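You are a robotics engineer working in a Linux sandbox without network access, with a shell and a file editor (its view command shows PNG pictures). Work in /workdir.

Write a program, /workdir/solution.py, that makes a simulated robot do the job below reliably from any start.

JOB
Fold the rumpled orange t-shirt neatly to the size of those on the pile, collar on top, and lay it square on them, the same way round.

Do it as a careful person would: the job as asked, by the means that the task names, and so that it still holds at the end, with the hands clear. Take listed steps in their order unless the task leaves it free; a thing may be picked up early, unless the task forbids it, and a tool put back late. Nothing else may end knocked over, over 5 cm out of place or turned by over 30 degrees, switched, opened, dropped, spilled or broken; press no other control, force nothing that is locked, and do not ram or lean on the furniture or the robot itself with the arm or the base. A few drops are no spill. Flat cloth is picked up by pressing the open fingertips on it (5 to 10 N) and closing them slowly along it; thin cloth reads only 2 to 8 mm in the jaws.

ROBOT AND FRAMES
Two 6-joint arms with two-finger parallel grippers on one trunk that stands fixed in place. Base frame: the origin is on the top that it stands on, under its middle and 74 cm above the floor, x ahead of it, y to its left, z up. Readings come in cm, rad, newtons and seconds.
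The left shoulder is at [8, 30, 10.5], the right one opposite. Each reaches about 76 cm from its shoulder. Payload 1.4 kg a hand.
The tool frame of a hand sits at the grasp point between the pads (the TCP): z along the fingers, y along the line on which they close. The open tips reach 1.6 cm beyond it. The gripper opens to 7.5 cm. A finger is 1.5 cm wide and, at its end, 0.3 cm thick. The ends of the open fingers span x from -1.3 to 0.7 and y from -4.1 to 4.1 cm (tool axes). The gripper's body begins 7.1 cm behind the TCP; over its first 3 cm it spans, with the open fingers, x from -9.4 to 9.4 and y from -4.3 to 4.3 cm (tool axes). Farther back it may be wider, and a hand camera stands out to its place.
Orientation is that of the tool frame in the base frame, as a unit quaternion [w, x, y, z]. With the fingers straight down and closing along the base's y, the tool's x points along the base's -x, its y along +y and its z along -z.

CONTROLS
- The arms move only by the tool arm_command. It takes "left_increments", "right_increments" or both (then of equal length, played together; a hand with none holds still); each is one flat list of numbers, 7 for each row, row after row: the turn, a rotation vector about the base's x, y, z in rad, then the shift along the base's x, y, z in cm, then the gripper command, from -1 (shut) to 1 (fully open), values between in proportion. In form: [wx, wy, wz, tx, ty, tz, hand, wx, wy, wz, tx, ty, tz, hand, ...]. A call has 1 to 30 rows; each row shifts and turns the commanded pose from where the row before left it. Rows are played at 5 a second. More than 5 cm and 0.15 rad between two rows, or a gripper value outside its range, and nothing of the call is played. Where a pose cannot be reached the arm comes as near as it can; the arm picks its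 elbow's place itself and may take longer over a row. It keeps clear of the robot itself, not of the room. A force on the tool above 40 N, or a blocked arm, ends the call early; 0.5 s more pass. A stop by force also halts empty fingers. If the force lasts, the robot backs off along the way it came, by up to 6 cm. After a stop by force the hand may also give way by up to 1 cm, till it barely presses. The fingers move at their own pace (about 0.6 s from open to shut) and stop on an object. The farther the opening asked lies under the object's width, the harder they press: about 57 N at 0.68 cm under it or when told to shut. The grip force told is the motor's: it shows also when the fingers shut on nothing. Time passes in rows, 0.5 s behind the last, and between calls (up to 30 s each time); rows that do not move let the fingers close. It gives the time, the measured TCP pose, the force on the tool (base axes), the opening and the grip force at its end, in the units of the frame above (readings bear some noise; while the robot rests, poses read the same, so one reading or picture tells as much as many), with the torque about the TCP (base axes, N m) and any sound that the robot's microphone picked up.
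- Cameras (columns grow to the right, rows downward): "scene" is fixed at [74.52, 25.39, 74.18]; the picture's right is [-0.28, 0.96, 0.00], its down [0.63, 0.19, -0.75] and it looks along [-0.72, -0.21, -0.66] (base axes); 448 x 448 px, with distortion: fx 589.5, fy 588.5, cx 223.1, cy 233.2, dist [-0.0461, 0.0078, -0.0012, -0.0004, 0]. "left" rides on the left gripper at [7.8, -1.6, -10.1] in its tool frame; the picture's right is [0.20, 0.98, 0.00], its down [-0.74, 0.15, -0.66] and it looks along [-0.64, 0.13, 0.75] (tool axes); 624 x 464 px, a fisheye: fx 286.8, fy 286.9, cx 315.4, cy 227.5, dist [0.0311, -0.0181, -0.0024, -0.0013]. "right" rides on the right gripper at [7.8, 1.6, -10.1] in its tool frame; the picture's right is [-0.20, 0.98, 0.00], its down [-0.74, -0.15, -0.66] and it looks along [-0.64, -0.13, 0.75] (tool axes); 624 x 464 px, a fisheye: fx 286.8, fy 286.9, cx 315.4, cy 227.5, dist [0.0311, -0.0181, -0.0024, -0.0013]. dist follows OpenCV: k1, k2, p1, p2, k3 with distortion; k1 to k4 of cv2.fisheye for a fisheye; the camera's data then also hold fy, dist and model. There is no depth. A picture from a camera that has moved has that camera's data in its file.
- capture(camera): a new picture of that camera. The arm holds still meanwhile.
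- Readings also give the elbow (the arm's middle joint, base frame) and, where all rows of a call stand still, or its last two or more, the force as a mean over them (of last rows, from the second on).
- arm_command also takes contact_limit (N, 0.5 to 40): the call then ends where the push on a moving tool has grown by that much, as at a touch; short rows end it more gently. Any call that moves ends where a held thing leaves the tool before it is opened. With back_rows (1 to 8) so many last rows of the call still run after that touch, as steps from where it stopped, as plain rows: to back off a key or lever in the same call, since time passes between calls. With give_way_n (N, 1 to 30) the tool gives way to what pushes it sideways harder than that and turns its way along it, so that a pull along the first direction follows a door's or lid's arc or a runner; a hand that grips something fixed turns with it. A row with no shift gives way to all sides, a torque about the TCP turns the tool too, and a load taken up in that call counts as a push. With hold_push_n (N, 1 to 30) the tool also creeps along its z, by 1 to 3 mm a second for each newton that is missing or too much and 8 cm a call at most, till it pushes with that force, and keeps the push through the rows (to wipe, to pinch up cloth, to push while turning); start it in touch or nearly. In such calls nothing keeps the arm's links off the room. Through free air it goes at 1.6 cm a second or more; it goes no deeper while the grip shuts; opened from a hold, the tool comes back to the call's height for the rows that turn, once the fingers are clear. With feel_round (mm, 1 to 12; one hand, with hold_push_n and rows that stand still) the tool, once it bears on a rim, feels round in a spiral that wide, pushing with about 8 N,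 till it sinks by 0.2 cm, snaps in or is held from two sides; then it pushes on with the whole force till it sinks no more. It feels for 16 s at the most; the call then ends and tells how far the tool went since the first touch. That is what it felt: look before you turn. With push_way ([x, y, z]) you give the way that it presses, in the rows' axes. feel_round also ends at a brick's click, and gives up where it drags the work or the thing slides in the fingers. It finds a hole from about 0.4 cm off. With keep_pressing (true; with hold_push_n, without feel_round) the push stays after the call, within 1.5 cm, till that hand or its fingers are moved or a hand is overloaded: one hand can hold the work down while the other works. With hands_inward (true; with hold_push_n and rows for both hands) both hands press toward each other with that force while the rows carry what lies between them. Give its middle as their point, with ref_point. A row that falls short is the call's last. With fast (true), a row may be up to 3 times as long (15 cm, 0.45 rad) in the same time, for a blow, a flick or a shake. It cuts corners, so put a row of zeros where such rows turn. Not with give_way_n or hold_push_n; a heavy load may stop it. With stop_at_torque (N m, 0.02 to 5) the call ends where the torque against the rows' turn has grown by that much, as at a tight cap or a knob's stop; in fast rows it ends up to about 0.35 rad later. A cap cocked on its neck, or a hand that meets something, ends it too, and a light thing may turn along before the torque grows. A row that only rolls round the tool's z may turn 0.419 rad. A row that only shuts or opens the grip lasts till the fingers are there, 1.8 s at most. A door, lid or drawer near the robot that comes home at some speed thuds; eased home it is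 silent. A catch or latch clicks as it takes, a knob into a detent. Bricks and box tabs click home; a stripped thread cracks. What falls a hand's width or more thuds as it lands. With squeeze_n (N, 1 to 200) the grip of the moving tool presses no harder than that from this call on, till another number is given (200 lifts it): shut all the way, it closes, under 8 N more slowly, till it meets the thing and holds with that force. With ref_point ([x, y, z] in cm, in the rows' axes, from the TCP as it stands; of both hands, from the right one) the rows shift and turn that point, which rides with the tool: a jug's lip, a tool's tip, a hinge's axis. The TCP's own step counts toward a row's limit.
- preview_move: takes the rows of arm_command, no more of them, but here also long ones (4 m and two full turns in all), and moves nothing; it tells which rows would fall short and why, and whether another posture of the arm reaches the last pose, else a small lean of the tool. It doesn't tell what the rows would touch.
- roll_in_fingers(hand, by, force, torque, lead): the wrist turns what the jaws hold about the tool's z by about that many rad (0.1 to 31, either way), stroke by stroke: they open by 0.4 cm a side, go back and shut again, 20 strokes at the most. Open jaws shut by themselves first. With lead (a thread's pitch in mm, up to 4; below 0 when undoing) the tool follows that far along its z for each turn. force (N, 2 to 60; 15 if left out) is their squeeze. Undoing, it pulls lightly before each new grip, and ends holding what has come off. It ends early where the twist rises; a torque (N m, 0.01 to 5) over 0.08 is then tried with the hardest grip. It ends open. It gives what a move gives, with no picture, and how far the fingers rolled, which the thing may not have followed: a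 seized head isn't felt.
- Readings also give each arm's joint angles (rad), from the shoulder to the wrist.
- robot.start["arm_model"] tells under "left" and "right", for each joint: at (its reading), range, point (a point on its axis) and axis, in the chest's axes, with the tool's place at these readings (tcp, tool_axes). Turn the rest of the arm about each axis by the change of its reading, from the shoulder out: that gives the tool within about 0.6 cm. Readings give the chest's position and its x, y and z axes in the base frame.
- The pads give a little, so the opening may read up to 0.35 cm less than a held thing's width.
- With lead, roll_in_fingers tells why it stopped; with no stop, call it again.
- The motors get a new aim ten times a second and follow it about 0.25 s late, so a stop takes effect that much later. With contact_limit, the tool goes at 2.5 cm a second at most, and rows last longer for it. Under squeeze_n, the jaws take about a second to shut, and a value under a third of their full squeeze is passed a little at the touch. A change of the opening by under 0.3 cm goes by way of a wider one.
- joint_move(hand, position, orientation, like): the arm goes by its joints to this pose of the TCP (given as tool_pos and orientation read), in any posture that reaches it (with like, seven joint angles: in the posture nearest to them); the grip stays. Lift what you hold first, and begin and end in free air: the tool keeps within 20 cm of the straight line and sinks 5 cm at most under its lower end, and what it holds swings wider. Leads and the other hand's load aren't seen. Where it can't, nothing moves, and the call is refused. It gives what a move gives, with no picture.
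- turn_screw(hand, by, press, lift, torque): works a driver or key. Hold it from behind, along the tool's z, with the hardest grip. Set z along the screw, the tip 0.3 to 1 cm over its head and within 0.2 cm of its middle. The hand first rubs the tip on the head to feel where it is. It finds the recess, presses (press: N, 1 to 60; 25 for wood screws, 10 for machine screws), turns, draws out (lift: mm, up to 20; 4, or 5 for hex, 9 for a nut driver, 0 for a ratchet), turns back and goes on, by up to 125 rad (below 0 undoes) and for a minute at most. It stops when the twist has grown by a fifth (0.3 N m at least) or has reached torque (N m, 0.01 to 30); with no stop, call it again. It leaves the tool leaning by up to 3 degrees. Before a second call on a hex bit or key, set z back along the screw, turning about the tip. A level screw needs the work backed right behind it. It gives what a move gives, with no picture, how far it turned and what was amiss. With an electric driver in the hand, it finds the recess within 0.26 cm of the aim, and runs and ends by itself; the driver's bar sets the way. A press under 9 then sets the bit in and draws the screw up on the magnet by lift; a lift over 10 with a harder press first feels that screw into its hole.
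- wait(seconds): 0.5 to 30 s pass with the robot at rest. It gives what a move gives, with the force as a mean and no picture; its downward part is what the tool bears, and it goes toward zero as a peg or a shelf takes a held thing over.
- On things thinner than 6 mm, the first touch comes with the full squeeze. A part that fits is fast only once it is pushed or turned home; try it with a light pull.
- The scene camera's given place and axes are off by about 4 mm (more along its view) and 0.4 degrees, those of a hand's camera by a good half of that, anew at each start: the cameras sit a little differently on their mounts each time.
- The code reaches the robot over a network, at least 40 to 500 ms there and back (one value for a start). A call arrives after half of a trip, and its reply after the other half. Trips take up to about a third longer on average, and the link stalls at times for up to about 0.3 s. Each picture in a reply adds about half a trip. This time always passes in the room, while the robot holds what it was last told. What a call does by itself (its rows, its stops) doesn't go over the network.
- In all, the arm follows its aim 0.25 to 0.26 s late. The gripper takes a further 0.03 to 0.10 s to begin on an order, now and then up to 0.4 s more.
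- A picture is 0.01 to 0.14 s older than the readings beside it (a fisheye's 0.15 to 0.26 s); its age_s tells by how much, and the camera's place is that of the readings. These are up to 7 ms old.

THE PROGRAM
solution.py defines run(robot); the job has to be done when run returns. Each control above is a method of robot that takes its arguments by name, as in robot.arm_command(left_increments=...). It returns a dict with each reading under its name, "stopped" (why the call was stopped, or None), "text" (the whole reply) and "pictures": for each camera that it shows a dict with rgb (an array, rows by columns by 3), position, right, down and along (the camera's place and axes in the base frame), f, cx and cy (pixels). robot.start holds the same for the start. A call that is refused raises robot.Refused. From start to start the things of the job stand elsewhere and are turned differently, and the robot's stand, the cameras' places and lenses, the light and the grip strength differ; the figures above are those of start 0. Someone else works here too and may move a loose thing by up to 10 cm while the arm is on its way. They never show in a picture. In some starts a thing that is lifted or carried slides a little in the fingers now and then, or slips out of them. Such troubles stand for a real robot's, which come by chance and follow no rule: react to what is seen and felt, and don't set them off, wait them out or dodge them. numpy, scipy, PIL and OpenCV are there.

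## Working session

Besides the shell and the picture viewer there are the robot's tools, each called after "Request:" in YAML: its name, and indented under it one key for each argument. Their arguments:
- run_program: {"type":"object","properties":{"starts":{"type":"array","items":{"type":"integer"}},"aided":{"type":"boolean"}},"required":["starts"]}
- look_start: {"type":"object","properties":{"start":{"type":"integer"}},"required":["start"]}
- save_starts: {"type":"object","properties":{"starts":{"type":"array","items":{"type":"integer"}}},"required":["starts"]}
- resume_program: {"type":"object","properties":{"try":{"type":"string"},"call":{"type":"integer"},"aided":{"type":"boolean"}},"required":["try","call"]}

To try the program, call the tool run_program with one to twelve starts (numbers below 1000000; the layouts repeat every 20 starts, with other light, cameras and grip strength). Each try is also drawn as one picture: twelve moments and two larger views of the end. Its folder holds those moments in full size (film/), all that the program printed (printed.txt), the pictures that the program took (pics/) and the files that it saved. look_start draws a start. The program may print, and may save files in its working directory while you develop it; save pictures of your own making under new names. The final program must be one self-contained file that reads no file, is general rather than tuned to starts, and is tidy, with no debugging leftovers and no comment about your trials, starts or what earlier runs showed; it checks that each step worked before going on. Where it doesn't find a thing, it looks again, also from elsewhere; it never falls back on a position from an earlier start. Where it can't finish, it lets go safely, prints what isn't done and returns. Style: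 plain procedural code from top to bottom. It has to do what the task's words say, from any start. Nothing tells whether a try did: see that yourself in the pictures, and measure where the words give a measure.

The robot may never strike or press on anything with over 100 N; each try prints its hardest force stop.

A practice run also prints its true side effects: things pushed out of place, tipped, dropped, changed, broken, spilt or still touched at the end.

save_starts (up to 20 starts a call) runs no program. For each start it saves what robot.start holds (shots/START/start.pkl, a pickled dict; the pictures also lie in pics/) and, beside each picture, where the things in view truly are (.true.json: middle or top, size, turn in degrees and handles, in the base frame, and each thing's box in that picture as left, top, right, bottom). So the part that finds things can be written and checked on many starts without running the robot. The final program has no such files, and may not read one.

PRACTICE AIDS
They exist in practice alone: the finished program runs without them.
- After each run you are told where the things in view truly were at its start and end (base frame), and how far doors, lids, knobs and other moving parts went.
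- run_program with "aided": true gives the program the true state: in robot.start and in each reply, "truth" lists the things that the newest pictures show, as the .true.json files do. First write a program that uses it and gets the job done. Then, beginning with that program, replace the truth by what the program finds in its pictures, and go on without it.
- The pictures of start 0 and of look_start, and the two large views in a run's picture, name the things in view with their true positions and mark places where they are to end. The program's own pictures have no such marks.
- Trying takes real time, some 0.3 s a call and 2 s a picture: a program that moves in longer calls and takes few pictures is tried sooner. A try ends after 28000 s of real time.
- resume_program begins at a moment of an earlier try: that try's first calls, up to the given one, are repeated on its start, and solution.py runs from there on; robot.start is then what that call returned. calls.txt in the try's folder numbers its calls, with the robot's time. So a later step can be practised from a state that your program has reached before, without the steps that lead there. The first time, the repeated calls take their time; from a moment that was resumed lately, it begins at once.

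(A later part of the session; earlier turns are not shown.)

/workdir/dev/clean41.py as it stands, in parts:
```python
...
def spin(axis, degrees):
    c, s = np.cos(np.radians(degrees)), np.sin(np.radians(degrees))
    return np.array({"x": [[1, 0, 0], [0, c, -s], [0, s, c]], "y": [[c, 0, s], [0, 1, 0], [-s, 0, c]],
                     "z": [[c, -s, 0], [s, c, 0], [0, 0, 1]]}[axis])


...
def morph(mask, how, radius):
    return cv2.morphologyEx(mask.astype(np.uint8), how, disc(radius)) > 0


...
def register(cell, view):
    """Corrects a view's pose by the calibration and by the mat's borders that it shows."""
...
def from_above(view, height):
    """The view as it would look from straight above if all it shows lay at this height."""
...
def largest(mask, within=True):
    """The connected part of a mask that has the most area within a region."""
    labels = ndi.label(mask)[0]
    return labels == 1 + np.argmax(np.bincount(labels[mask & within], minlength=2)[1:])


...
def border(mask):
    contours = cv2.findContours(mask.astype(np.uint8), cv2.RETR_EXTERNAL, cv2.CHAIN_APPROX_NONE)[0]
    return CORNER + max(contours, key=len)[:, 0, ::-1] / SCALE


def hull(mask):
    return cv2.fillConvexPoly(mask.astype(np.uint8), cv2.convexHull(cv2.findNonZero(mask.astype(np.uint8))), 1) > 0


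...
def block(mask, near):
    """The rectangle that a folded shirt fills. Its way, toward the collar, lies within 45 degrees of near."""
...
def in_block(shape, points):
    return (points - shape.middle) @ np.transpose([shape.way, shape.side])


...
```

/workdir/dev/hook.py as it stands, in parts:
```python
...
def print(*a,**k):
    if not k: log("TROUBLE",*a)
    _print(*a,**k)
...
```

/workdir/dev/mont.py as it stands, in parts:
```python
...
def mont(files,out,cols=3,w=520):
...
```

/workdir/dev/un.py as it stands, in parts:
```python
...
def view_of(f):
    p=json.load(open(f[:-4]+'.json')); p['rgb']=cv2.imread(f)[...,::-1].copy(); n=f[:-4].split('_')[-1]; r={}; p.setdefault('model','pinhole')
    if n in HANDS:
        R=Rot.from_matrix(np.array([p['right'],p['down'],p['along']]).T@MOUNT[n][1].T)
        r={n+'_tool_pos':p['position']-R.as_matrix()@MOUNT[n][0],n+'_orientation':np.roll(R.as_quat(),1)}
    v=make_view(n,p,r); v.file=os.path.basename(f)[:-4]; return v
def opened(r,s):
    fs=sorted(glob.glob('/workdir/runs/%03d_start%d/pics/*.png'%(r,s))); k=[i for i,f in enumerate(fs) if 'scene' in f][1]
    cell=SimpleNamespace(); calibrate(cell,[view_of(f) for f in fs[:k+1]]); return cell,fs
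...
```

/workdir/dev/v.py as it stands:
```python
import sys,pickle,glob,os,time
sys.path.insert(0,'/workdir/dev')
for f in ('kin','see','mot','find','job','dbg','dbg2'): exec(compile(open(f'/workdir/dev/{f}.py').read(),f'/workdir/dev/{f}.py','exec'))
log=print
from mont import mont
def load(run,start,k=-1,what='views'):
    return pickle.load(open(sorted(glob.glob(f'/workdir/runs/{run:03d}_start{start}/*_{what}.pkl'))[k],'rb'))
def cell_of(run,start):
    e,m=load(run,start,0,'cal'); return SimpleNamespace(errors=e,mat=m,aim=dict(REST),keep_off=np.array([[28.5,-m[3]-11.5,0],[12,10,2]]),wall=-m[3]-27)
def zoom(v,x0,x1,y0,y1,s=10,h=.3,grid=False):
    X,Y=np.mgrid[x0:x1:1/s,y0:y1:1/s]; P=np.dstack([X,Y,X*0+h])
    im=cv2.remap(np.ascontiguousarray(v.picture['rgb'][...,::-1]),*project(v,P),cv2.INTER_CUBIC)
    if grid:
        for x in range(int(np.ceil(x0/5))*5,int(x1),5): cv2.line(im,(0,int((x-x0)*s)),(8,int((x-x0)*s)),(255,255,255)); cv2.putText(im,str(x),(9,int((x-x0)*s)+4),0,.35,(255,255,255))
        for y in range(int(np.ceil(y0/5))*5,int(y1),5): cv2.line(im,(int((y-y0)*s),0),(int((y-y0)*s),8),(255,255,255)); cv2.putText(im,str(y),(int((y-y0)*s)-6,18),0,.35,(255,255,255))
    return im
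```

```bash
cd /workdir && cat dev/un.py; ls runs/041_start79 runs/041_start79/film; ls runs/041_start79/pics | wc -l; ls runs/041_start79/pics | tail -12; ls runs/041_start79/pics | sort -n | tail -12; cat runs/041_start79/printed.txt; tail -8 runs/041_start79/calls.txt; cat runs/041_start89/printed.txt; head -5 runs/041_start89/calls.txt
```

```text
exec(open('/workdir/dev/v.py').read())
import json
S0=pickle.load(open('/workdir/shots/0/start.pkl','rb')); MOUNT={h:make_view(h,S0['pictures'][h],S0).mount for h in HANDS}
def view_of(f):
    p=json.load(open(f[:-4]+'.json')); p['rgb']=cv2.imread(f)[...,::-1].copy(); n=f[:-4].split('_')[-1]; r={}; p.setdefault('model','pinhole')
    if n in HANDS:
        R=Rot.from_matrix(np.array([p['right'],p['down'],p['along']]).T@MOUNT[n][1].T)
        r={n+'_tool_pos':p['position']-R.as_matrix()@MOUNT[n][0],n+'_orientation':np.roll(R.as_quat(),1)}
    v=make_view(n,p,r); v.file=os.path.basename(f)[:-4]; return v
def opened(r,s):
    fs=sorted(glob.glob('/workdir/runs/%03d_start%d/pics/*.png'%(r,s))); k=[i for i,f in enumerate(fs) if 'scene' in f][1]
    cell=SimpleNamespace(); calibrate(cell,[view_of(f) for f in fs[:k+1]]); return cell,fs
def over(f): return 'right' in f and json.load(open(f[:-4]+'.json'))['down'][0]<-.8 and json.load(open(f[:-4]+'.json'))['down'][1]<-.3
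if __name__=='__main__':
  ims=[]
  for r in map(int,sys.argv[1:]):
   for d in sorted(glob.glob('/workdir/runs/%03d_start*'%r),key=lambda d:int(d.split('start')[1])):
    s=int(d.split('start')[1]); cell,fs=opened(r,s); y=-27.5+{2:-5,14:-5,15:-5,18:-5,5:-10,6:-10,10:-10}.get(s%20,0)
    v=register(cell,view_of(fs[-1])); p=pile_in(cell,v,5.8); b=border(p.mask); q=in_block(p,b); ext=q.max(0)-q.min(0)
    o=(b-[28.5,y])@spin('z',1)[:2,:2]
    print(s,'size %.1f x %.1f'%tuple(ext),'turn %.1f'%wrap(heading(p.way)-181),'edges',(np.r_[o.max(0),-o.min(0)]-[11.45,9.45]*2).round(1),'jut %.1f fill %.2f crease %.1f'%(p.jut,p.filled,creased(p.seen,p)),'collar',find_collar(p.seen,p,p.badge))
    im=zoom(v,12,45,y-16.5,y+16.5,12,5.3,False); px=lambda p:np.round((np.array(p)[...,1::-1]-[y-16.5,12])*12).astype(np.int32)
    cv2.polylines(im,[px([[28.5+a*11.45,y+b*9.45] for a,b in((1,1),(1,-1),(-1,-1),(-1,1))])],True,(255,255,255))
    cv2.putText(im,f'{s}',(4,14),0,.5,(255,255,0)); ims.append(im)
  mont(ims,'/workdir/pics/t.png',4,396)
runs/041_start79:
calls.txt
film
film.png
pics
printed.txt
solution.py

runs/041_start79/film:
00_0s.png
01_494s.png
02_901s.png
03_1440s.png
04_1895s.png
05_2136s.png
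06_2343s.png
07_2512s.png
08_2768s.png
09_3012s.png
10_3082s.png
11_3196s.png
530
982_left.json
982_left.png
983_right.json
983_right.png
984_scene.json
984_scene.png
995_left.json
995_left.png
996_right.json
996_right.png
997_scene.json
997_scene.png
1061_right.json
1061_right.png
1064_right.json
1064_right.png
1066_left.json
1066_left.png
1067_right.json
1067_right.png
1068_scene.json
1068_scene.png
1079_right.json
1079_right.png
Setback: the collar does not show in the middle on top
Setback: the shirt lies creased on the pile
Setback: the shirt lies creased on the pile
Setback: the collar does not show in the middle on top
Done: the shirt lies folded on the pile.
1034 3173.0 s arm_command
1035 3179.0 s arm_command
1036 3180.6 s arm_command
1037 3183.5 s arm_command
1038 3190.6 s arm_command
1039 3191.9 s arm_command
1040 3195.1 s arm_command
1041 3195.6 s capture
Setback: the folded shirt is not like those on the pile
Setback: the shirt does not come to lie smooth
Setback: stopped in row 4 (right hand): the held thing left the tool; the commanded pose is now the measured one
Setback: the fingers get no hold of the cloth
Done: the shirt lies folded on the pile.
1 3.6 s arm_command
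2 4.0 s capture
3 4.6 s capture
4 8.2 s arm_command
5 8.6 s capture
```

```bash
cd /workdir && sed -i "s#pics/\*.png'%(r,s)));#pics/*.png'%(r,s)),key=lambda f:int(os.path.basename(f).split('_')[0]));#" dev/un.py && timeout 500 python3 dev/un.py 41
```

```text
72 size 22.8 x 20.7 turn -1.2 edges [ 0.6  0.7 -0.6  1.2] jut 0.4 fill 0.98 crease 0.0 collar [4.92 1.46]
73 size 22.7 x 20.4 turn -0.8 edges [ 0.   1.2 -0.   0.3] jut 0.4 fill 0.99 crease 0.0 collar [4.91 0.86]
74 size 22.4 x 19.9 turn -1.2 edges [-0.2  1.  -0.  -0.1] jut 0.5 fill 0.99 crease 0.0 collar [4.76 1.19]
75 size 21.8 x 20.4 turn -1.0 edges [-1.   1.1  0.2  0.4] jut 0.4 fill 0.99 crease 0.0 collar [4.86 1.12]
76 size 21.8 x 20.1 turn -2.1 edges [-0.4  1.3 -0.3 -0.3] jut 0.3 fill 0.98 crease 0.0 collar [4.1  0.76]
77 size 22.8 x 21.4 turn -1.1 edges [ 0.6  0.7 -0.5  1.8] jut 0.4 fill 0.98 crease 0.3 collar [4.59 1.08]
78 size 22.8 x 20.8 turn -1.5 edges [ 0.4  1.2 -0.4  0.7] jut 0.4 fill 0.99 crease 0.0 collar [4.54 1.4 ]
79 size 21.4 x 19.0 turn -1.0 edges [-0.5  1.  -0.8 -0.7] jut 0.2 fill 1.00 crease 0.0 collar [4.26 2.22]
80 size 21.5 x 20.0 turn -1.6 edges [-0.9  0.8 -0.5  0.6] jut 0.3 fill 0.99 crease 0.0 collar [4.16 1.19]
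83 size 23.2 x 20.4 turn -1.1 edges [-0.2  1.1  0.7  0.6] jut 0.3 fill 0.98 crease 0.0 collar [5.02 0.06]
85 size 22.6 x 20.8 turn 0.3 edges [-0.2  1.2 -0.2  0.6] jut 0.4 fill 0.99 crease 0.0 collar [5.17 1.02]
89 size 21.1 x 19.6 turn -1.2 edges [-1.9  1.   0.1  0. ] jut 0.2 fill 0.98 crease 0.0 collar [ 4.34 -0.28]
```

View /workdir/pics/t.png

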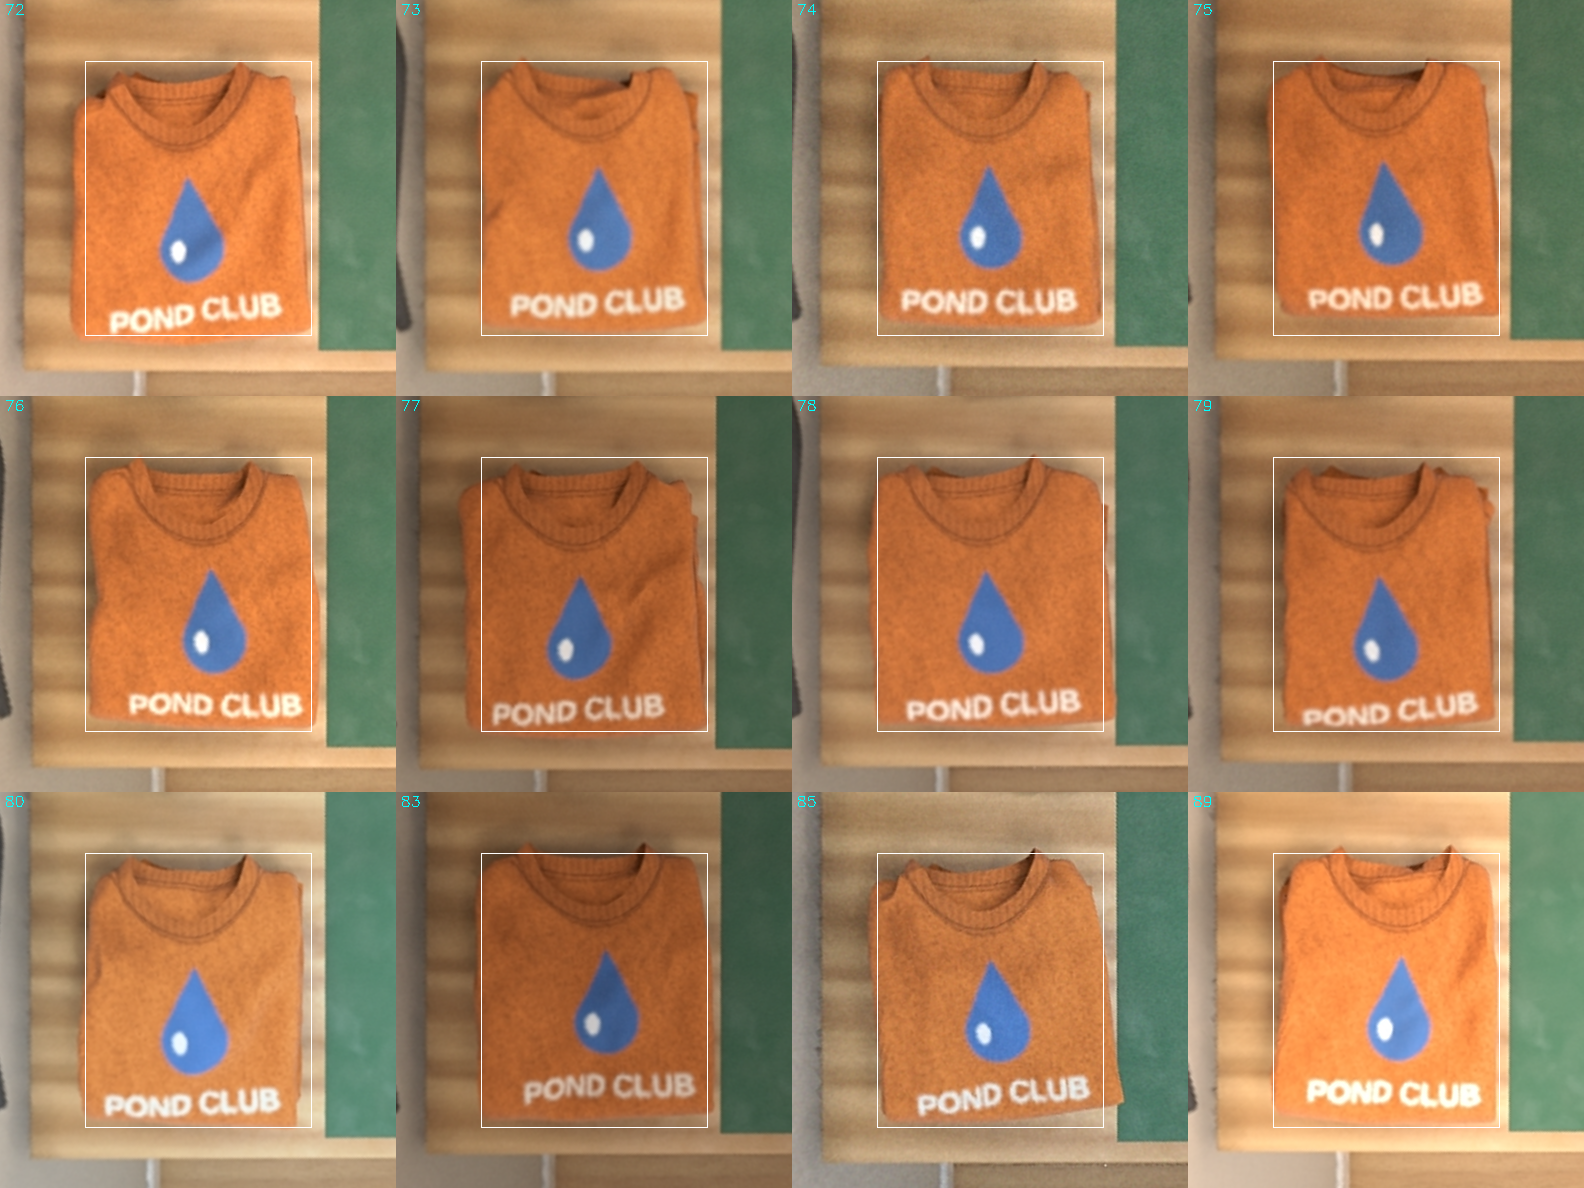

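```bash
cd /workdir && cat > /tmp/m2.py <<'E'
__name__='x'
exec(open('/workdir/dev/un.py').read())
def size(v,h):
    top=from_above(v,h); m=ndi.binary_fill_holes(largest(morph(top.orange,cv2.MORPH_OPEN,.2))); p=block(hull(m),180); q=in_block(p,border(m)); return (q.max(0)-q.min(0)).round(1),round(p.width,1),border(m)
ims=[]
for s in [72,73,74,75,76,77,78,79,80,83,85,89]:
    cell,fs=opened(41,s); v=register(cell,view_of(fs[-1]))
    b=size(v,5.7); y=-27.5+{2:-5,14:-5,15:-5,18:-5,5:-10,6:-10,10:-10}.get(s%20,0); o=(b[2]-[28.5,y])@spin('z',1)[:2,:2]
    print(s,v.file,'shirt',*b[:2],'edges',(np.r_[o.max(0),-o.min(0)]-[11.45,9.45]*2).round(1))
    f=sorted(glob.glob(f'/workdir/runs/041_start{s}/film/*.png'))[-1]; im=cv2.imread(f); cv2.putText(im,str(s),(4,24),0,.9,(255,255,0),2); ims.append(im)
mont(ims,'/workdir/pics/t2.png',4,480)
E
timeout 400 python3 /tmp/m2.py; grep -c . runs/041_start*/printed.txt; cat runs/041_start*/printed.txt | sort | uniq -c
```

```text
72 745_right shirt [22.5 19.5] 19.0 edges [ 0.3 -0.5 -0.6  1.2]
73 855_right shirt [22.2 18.2] 18.2 edges [-0.7 -0.7 -0.  -0. ]
74 163_right shirt [21.6 17.9] 17.7 edges [-1.1 -0.7 -0.1 -0.4]
75 254_right shirt [21.3 18.7] 18.4 edges [-2.  -0.4  0.1  0.3]
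76 826_right shirt [21.5 18.7] 18.4 edges [-0.8  0.3 -0.3 -0.5]
77 314_right shirt [22.3 19.9] 19.7 edges [ 0.1 -0.4 -0.6  1.5]
78 159_right shirt [21.7 19.8] 19.6 edges [-1.   0.5 -0.2  0.6]
79 1079_right shirt [20.8 17. ] 17.1 edges [-1.2 -0.8 -0.9 -1. ]
80 364_right shirt [21.7 18.1] 17.7 edges [-0.4 -1.  -0.6  0.4]
83 857_right shirt [22.5 19.4] 19.2 edges [-1.   0.2  0.5  0.3]
85 162_right shirt [21.  19.6] 19.3 edges [-1.1  1.1 -0.2  0.4]
89 867_right shirt [21.5 18. ] 17.7 edges [-1.9 -0.7  0.2 -0. ]
runs/041_start72/printed.txt:4
runs/041_start73/printed.txt:4
runs/041_start74/printed.txt:1
runs/041_start75/printed.txt:2
runs/041_start76/printed.txt:5
runs/041_start77/printed.txt:2
runs/041_start78/printed.txt:1
runs/041_start79/printed.txt:5
runs/041_start80/printed.txt:2
runs/041_start83/printed.txt:4
runs/041_start85/printed.txt:1
runs/041_start89/printed.txt:5
     12 Done: the shirt lies folded on the pile.
      1 Setback: stopped in row 4 (right hand): the held thing left the tool; the commanded pose is now the measured one
      1 Setback: the cloth slipped from the fingers
      5 Setback: the collar does not show in the middle on top
      1 Setback: the fingers get no hold of the cloth
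      3 Setback: the folded shirt is not like those on the pile
      1 Setback: the folded shirt is not smooth
      1 Setback: the lower plies slipped from the fingers
      2 Setback: the shirt does not come to lie smooth
      2 Setback: the shirt does not lie square on the pile
      6 Setback: the shirt lies creased on the pile
      1 Setback: the sides of the shirt are not folded in straight
```

View /workdir/pics/t2.png

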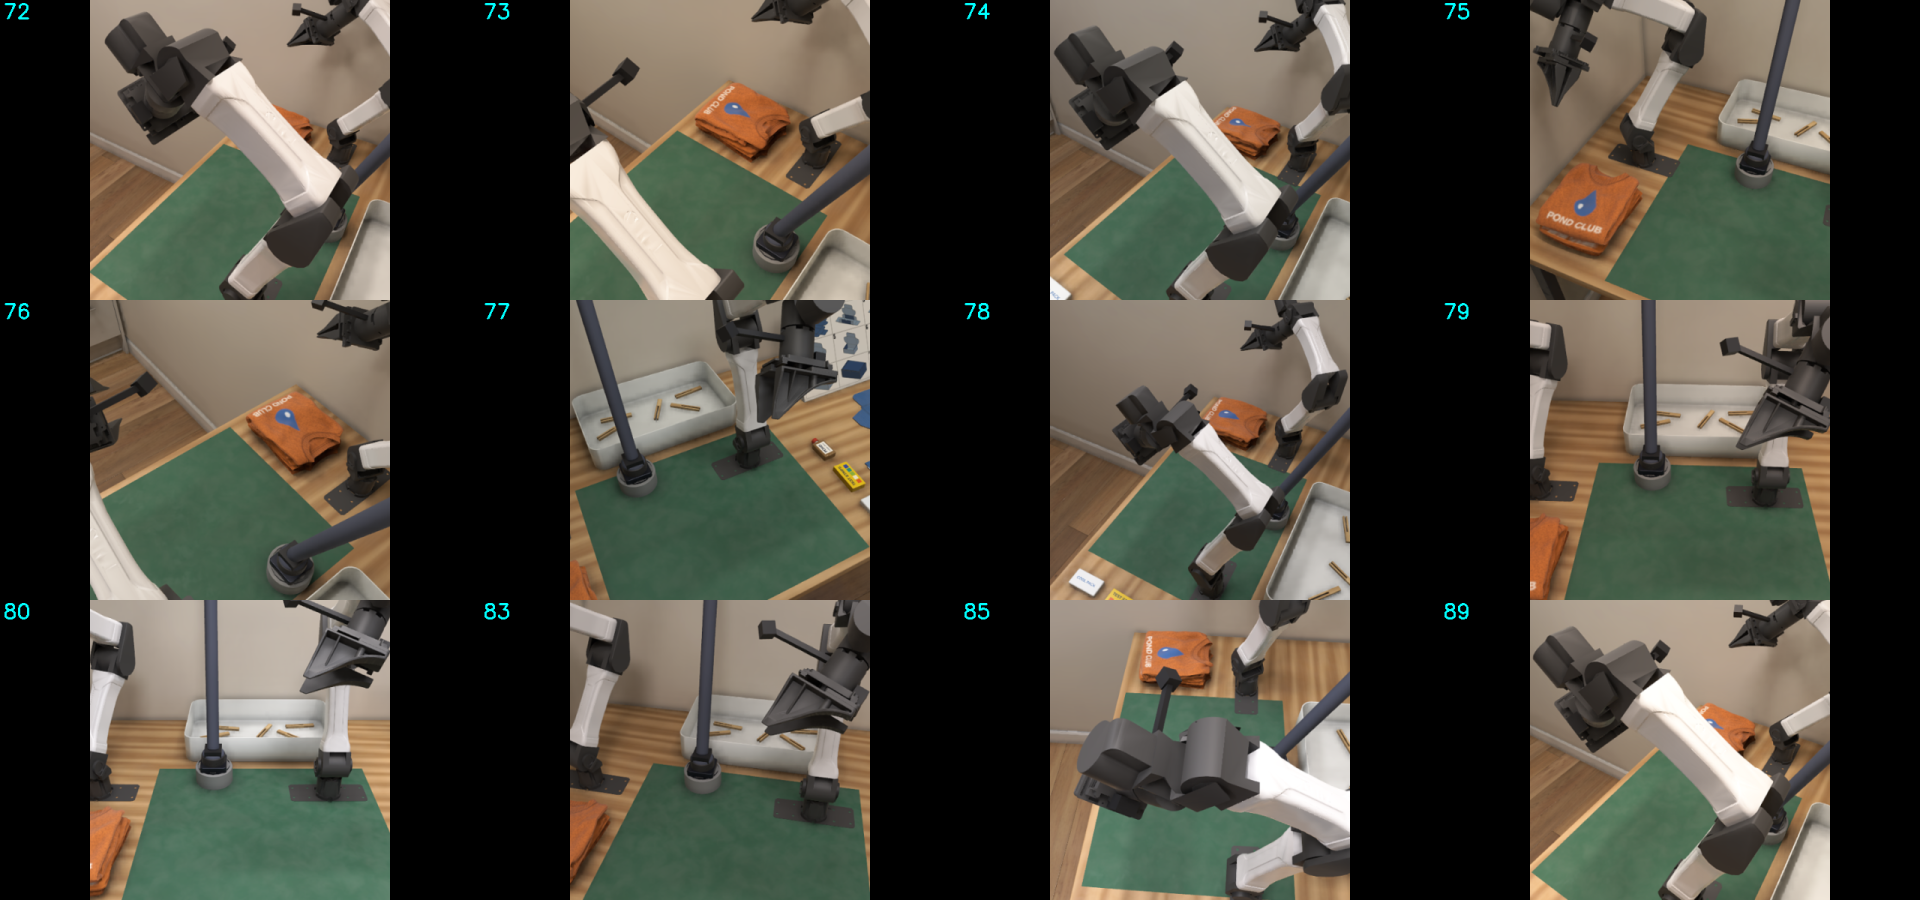

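```bash
cd /workdir && cmp solution.py runs/041_start79/solution.py && echo identical; grep -n -E "open\(|imwrite|imread|pickle|truth|print\(" solution.py; wc -l solution.py; sed -n '/^def run(/,$p' solution.py
```

```text
identical
1220:            print("Done: the shirt lies folded on the pile.")
1223:            print("Setback:", trouble)
1229:    print("Not done: the shirt is not folded and laid square on the pile.")
1229 solution.py
def run(robot):
    cell = SimpleNamespace(robot=robot, reading=robot.start, errors={name: np.zeros(18) for name in HANDS + ("scene",)},
                           gap={hand: robot.start[hand + "_finger_gap"] for hand in HANDS}, missed=[], pile=None,
                           keep_off=np.zeros((2, 3)), wall=foot("right")[1] - 13)
    cell.aim = {hand: measured_joints(cell, hand) for hand in HANDS}
    for attempt in range(16):
        try:
            if attempt:
                start_over(cell)
            cell.pile = cell.pile or find_pile(cell, pile_height(cell, learn_cell(cell)))
            fold_far_side(cell, *spread(cell))
            fold_in_half(cell)
            cell.pile = find_pile(cell, cell.pile.top)
            outline = pile_from_above(cell, cell.pile.top)
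            packet, held = take_packet(cell)
            stack(cell, packet, held)
            check_pile(cell, outline, packet)
            print("Done: the shirt lies folded on the pile.")
            return
        except (Trouble, robot.Refused, ValueError, IndexError) as trouble:
            print("Setback:", trouble)
            if cell.reading["clock"] > PATIENCE:
                break
    with contextlib.suppress(Trouble, robot.Refused):
        put_down(cell)
        swing(cell, REST)
    print("Not done: the shirt is not folded and laid square on the pile.")
```

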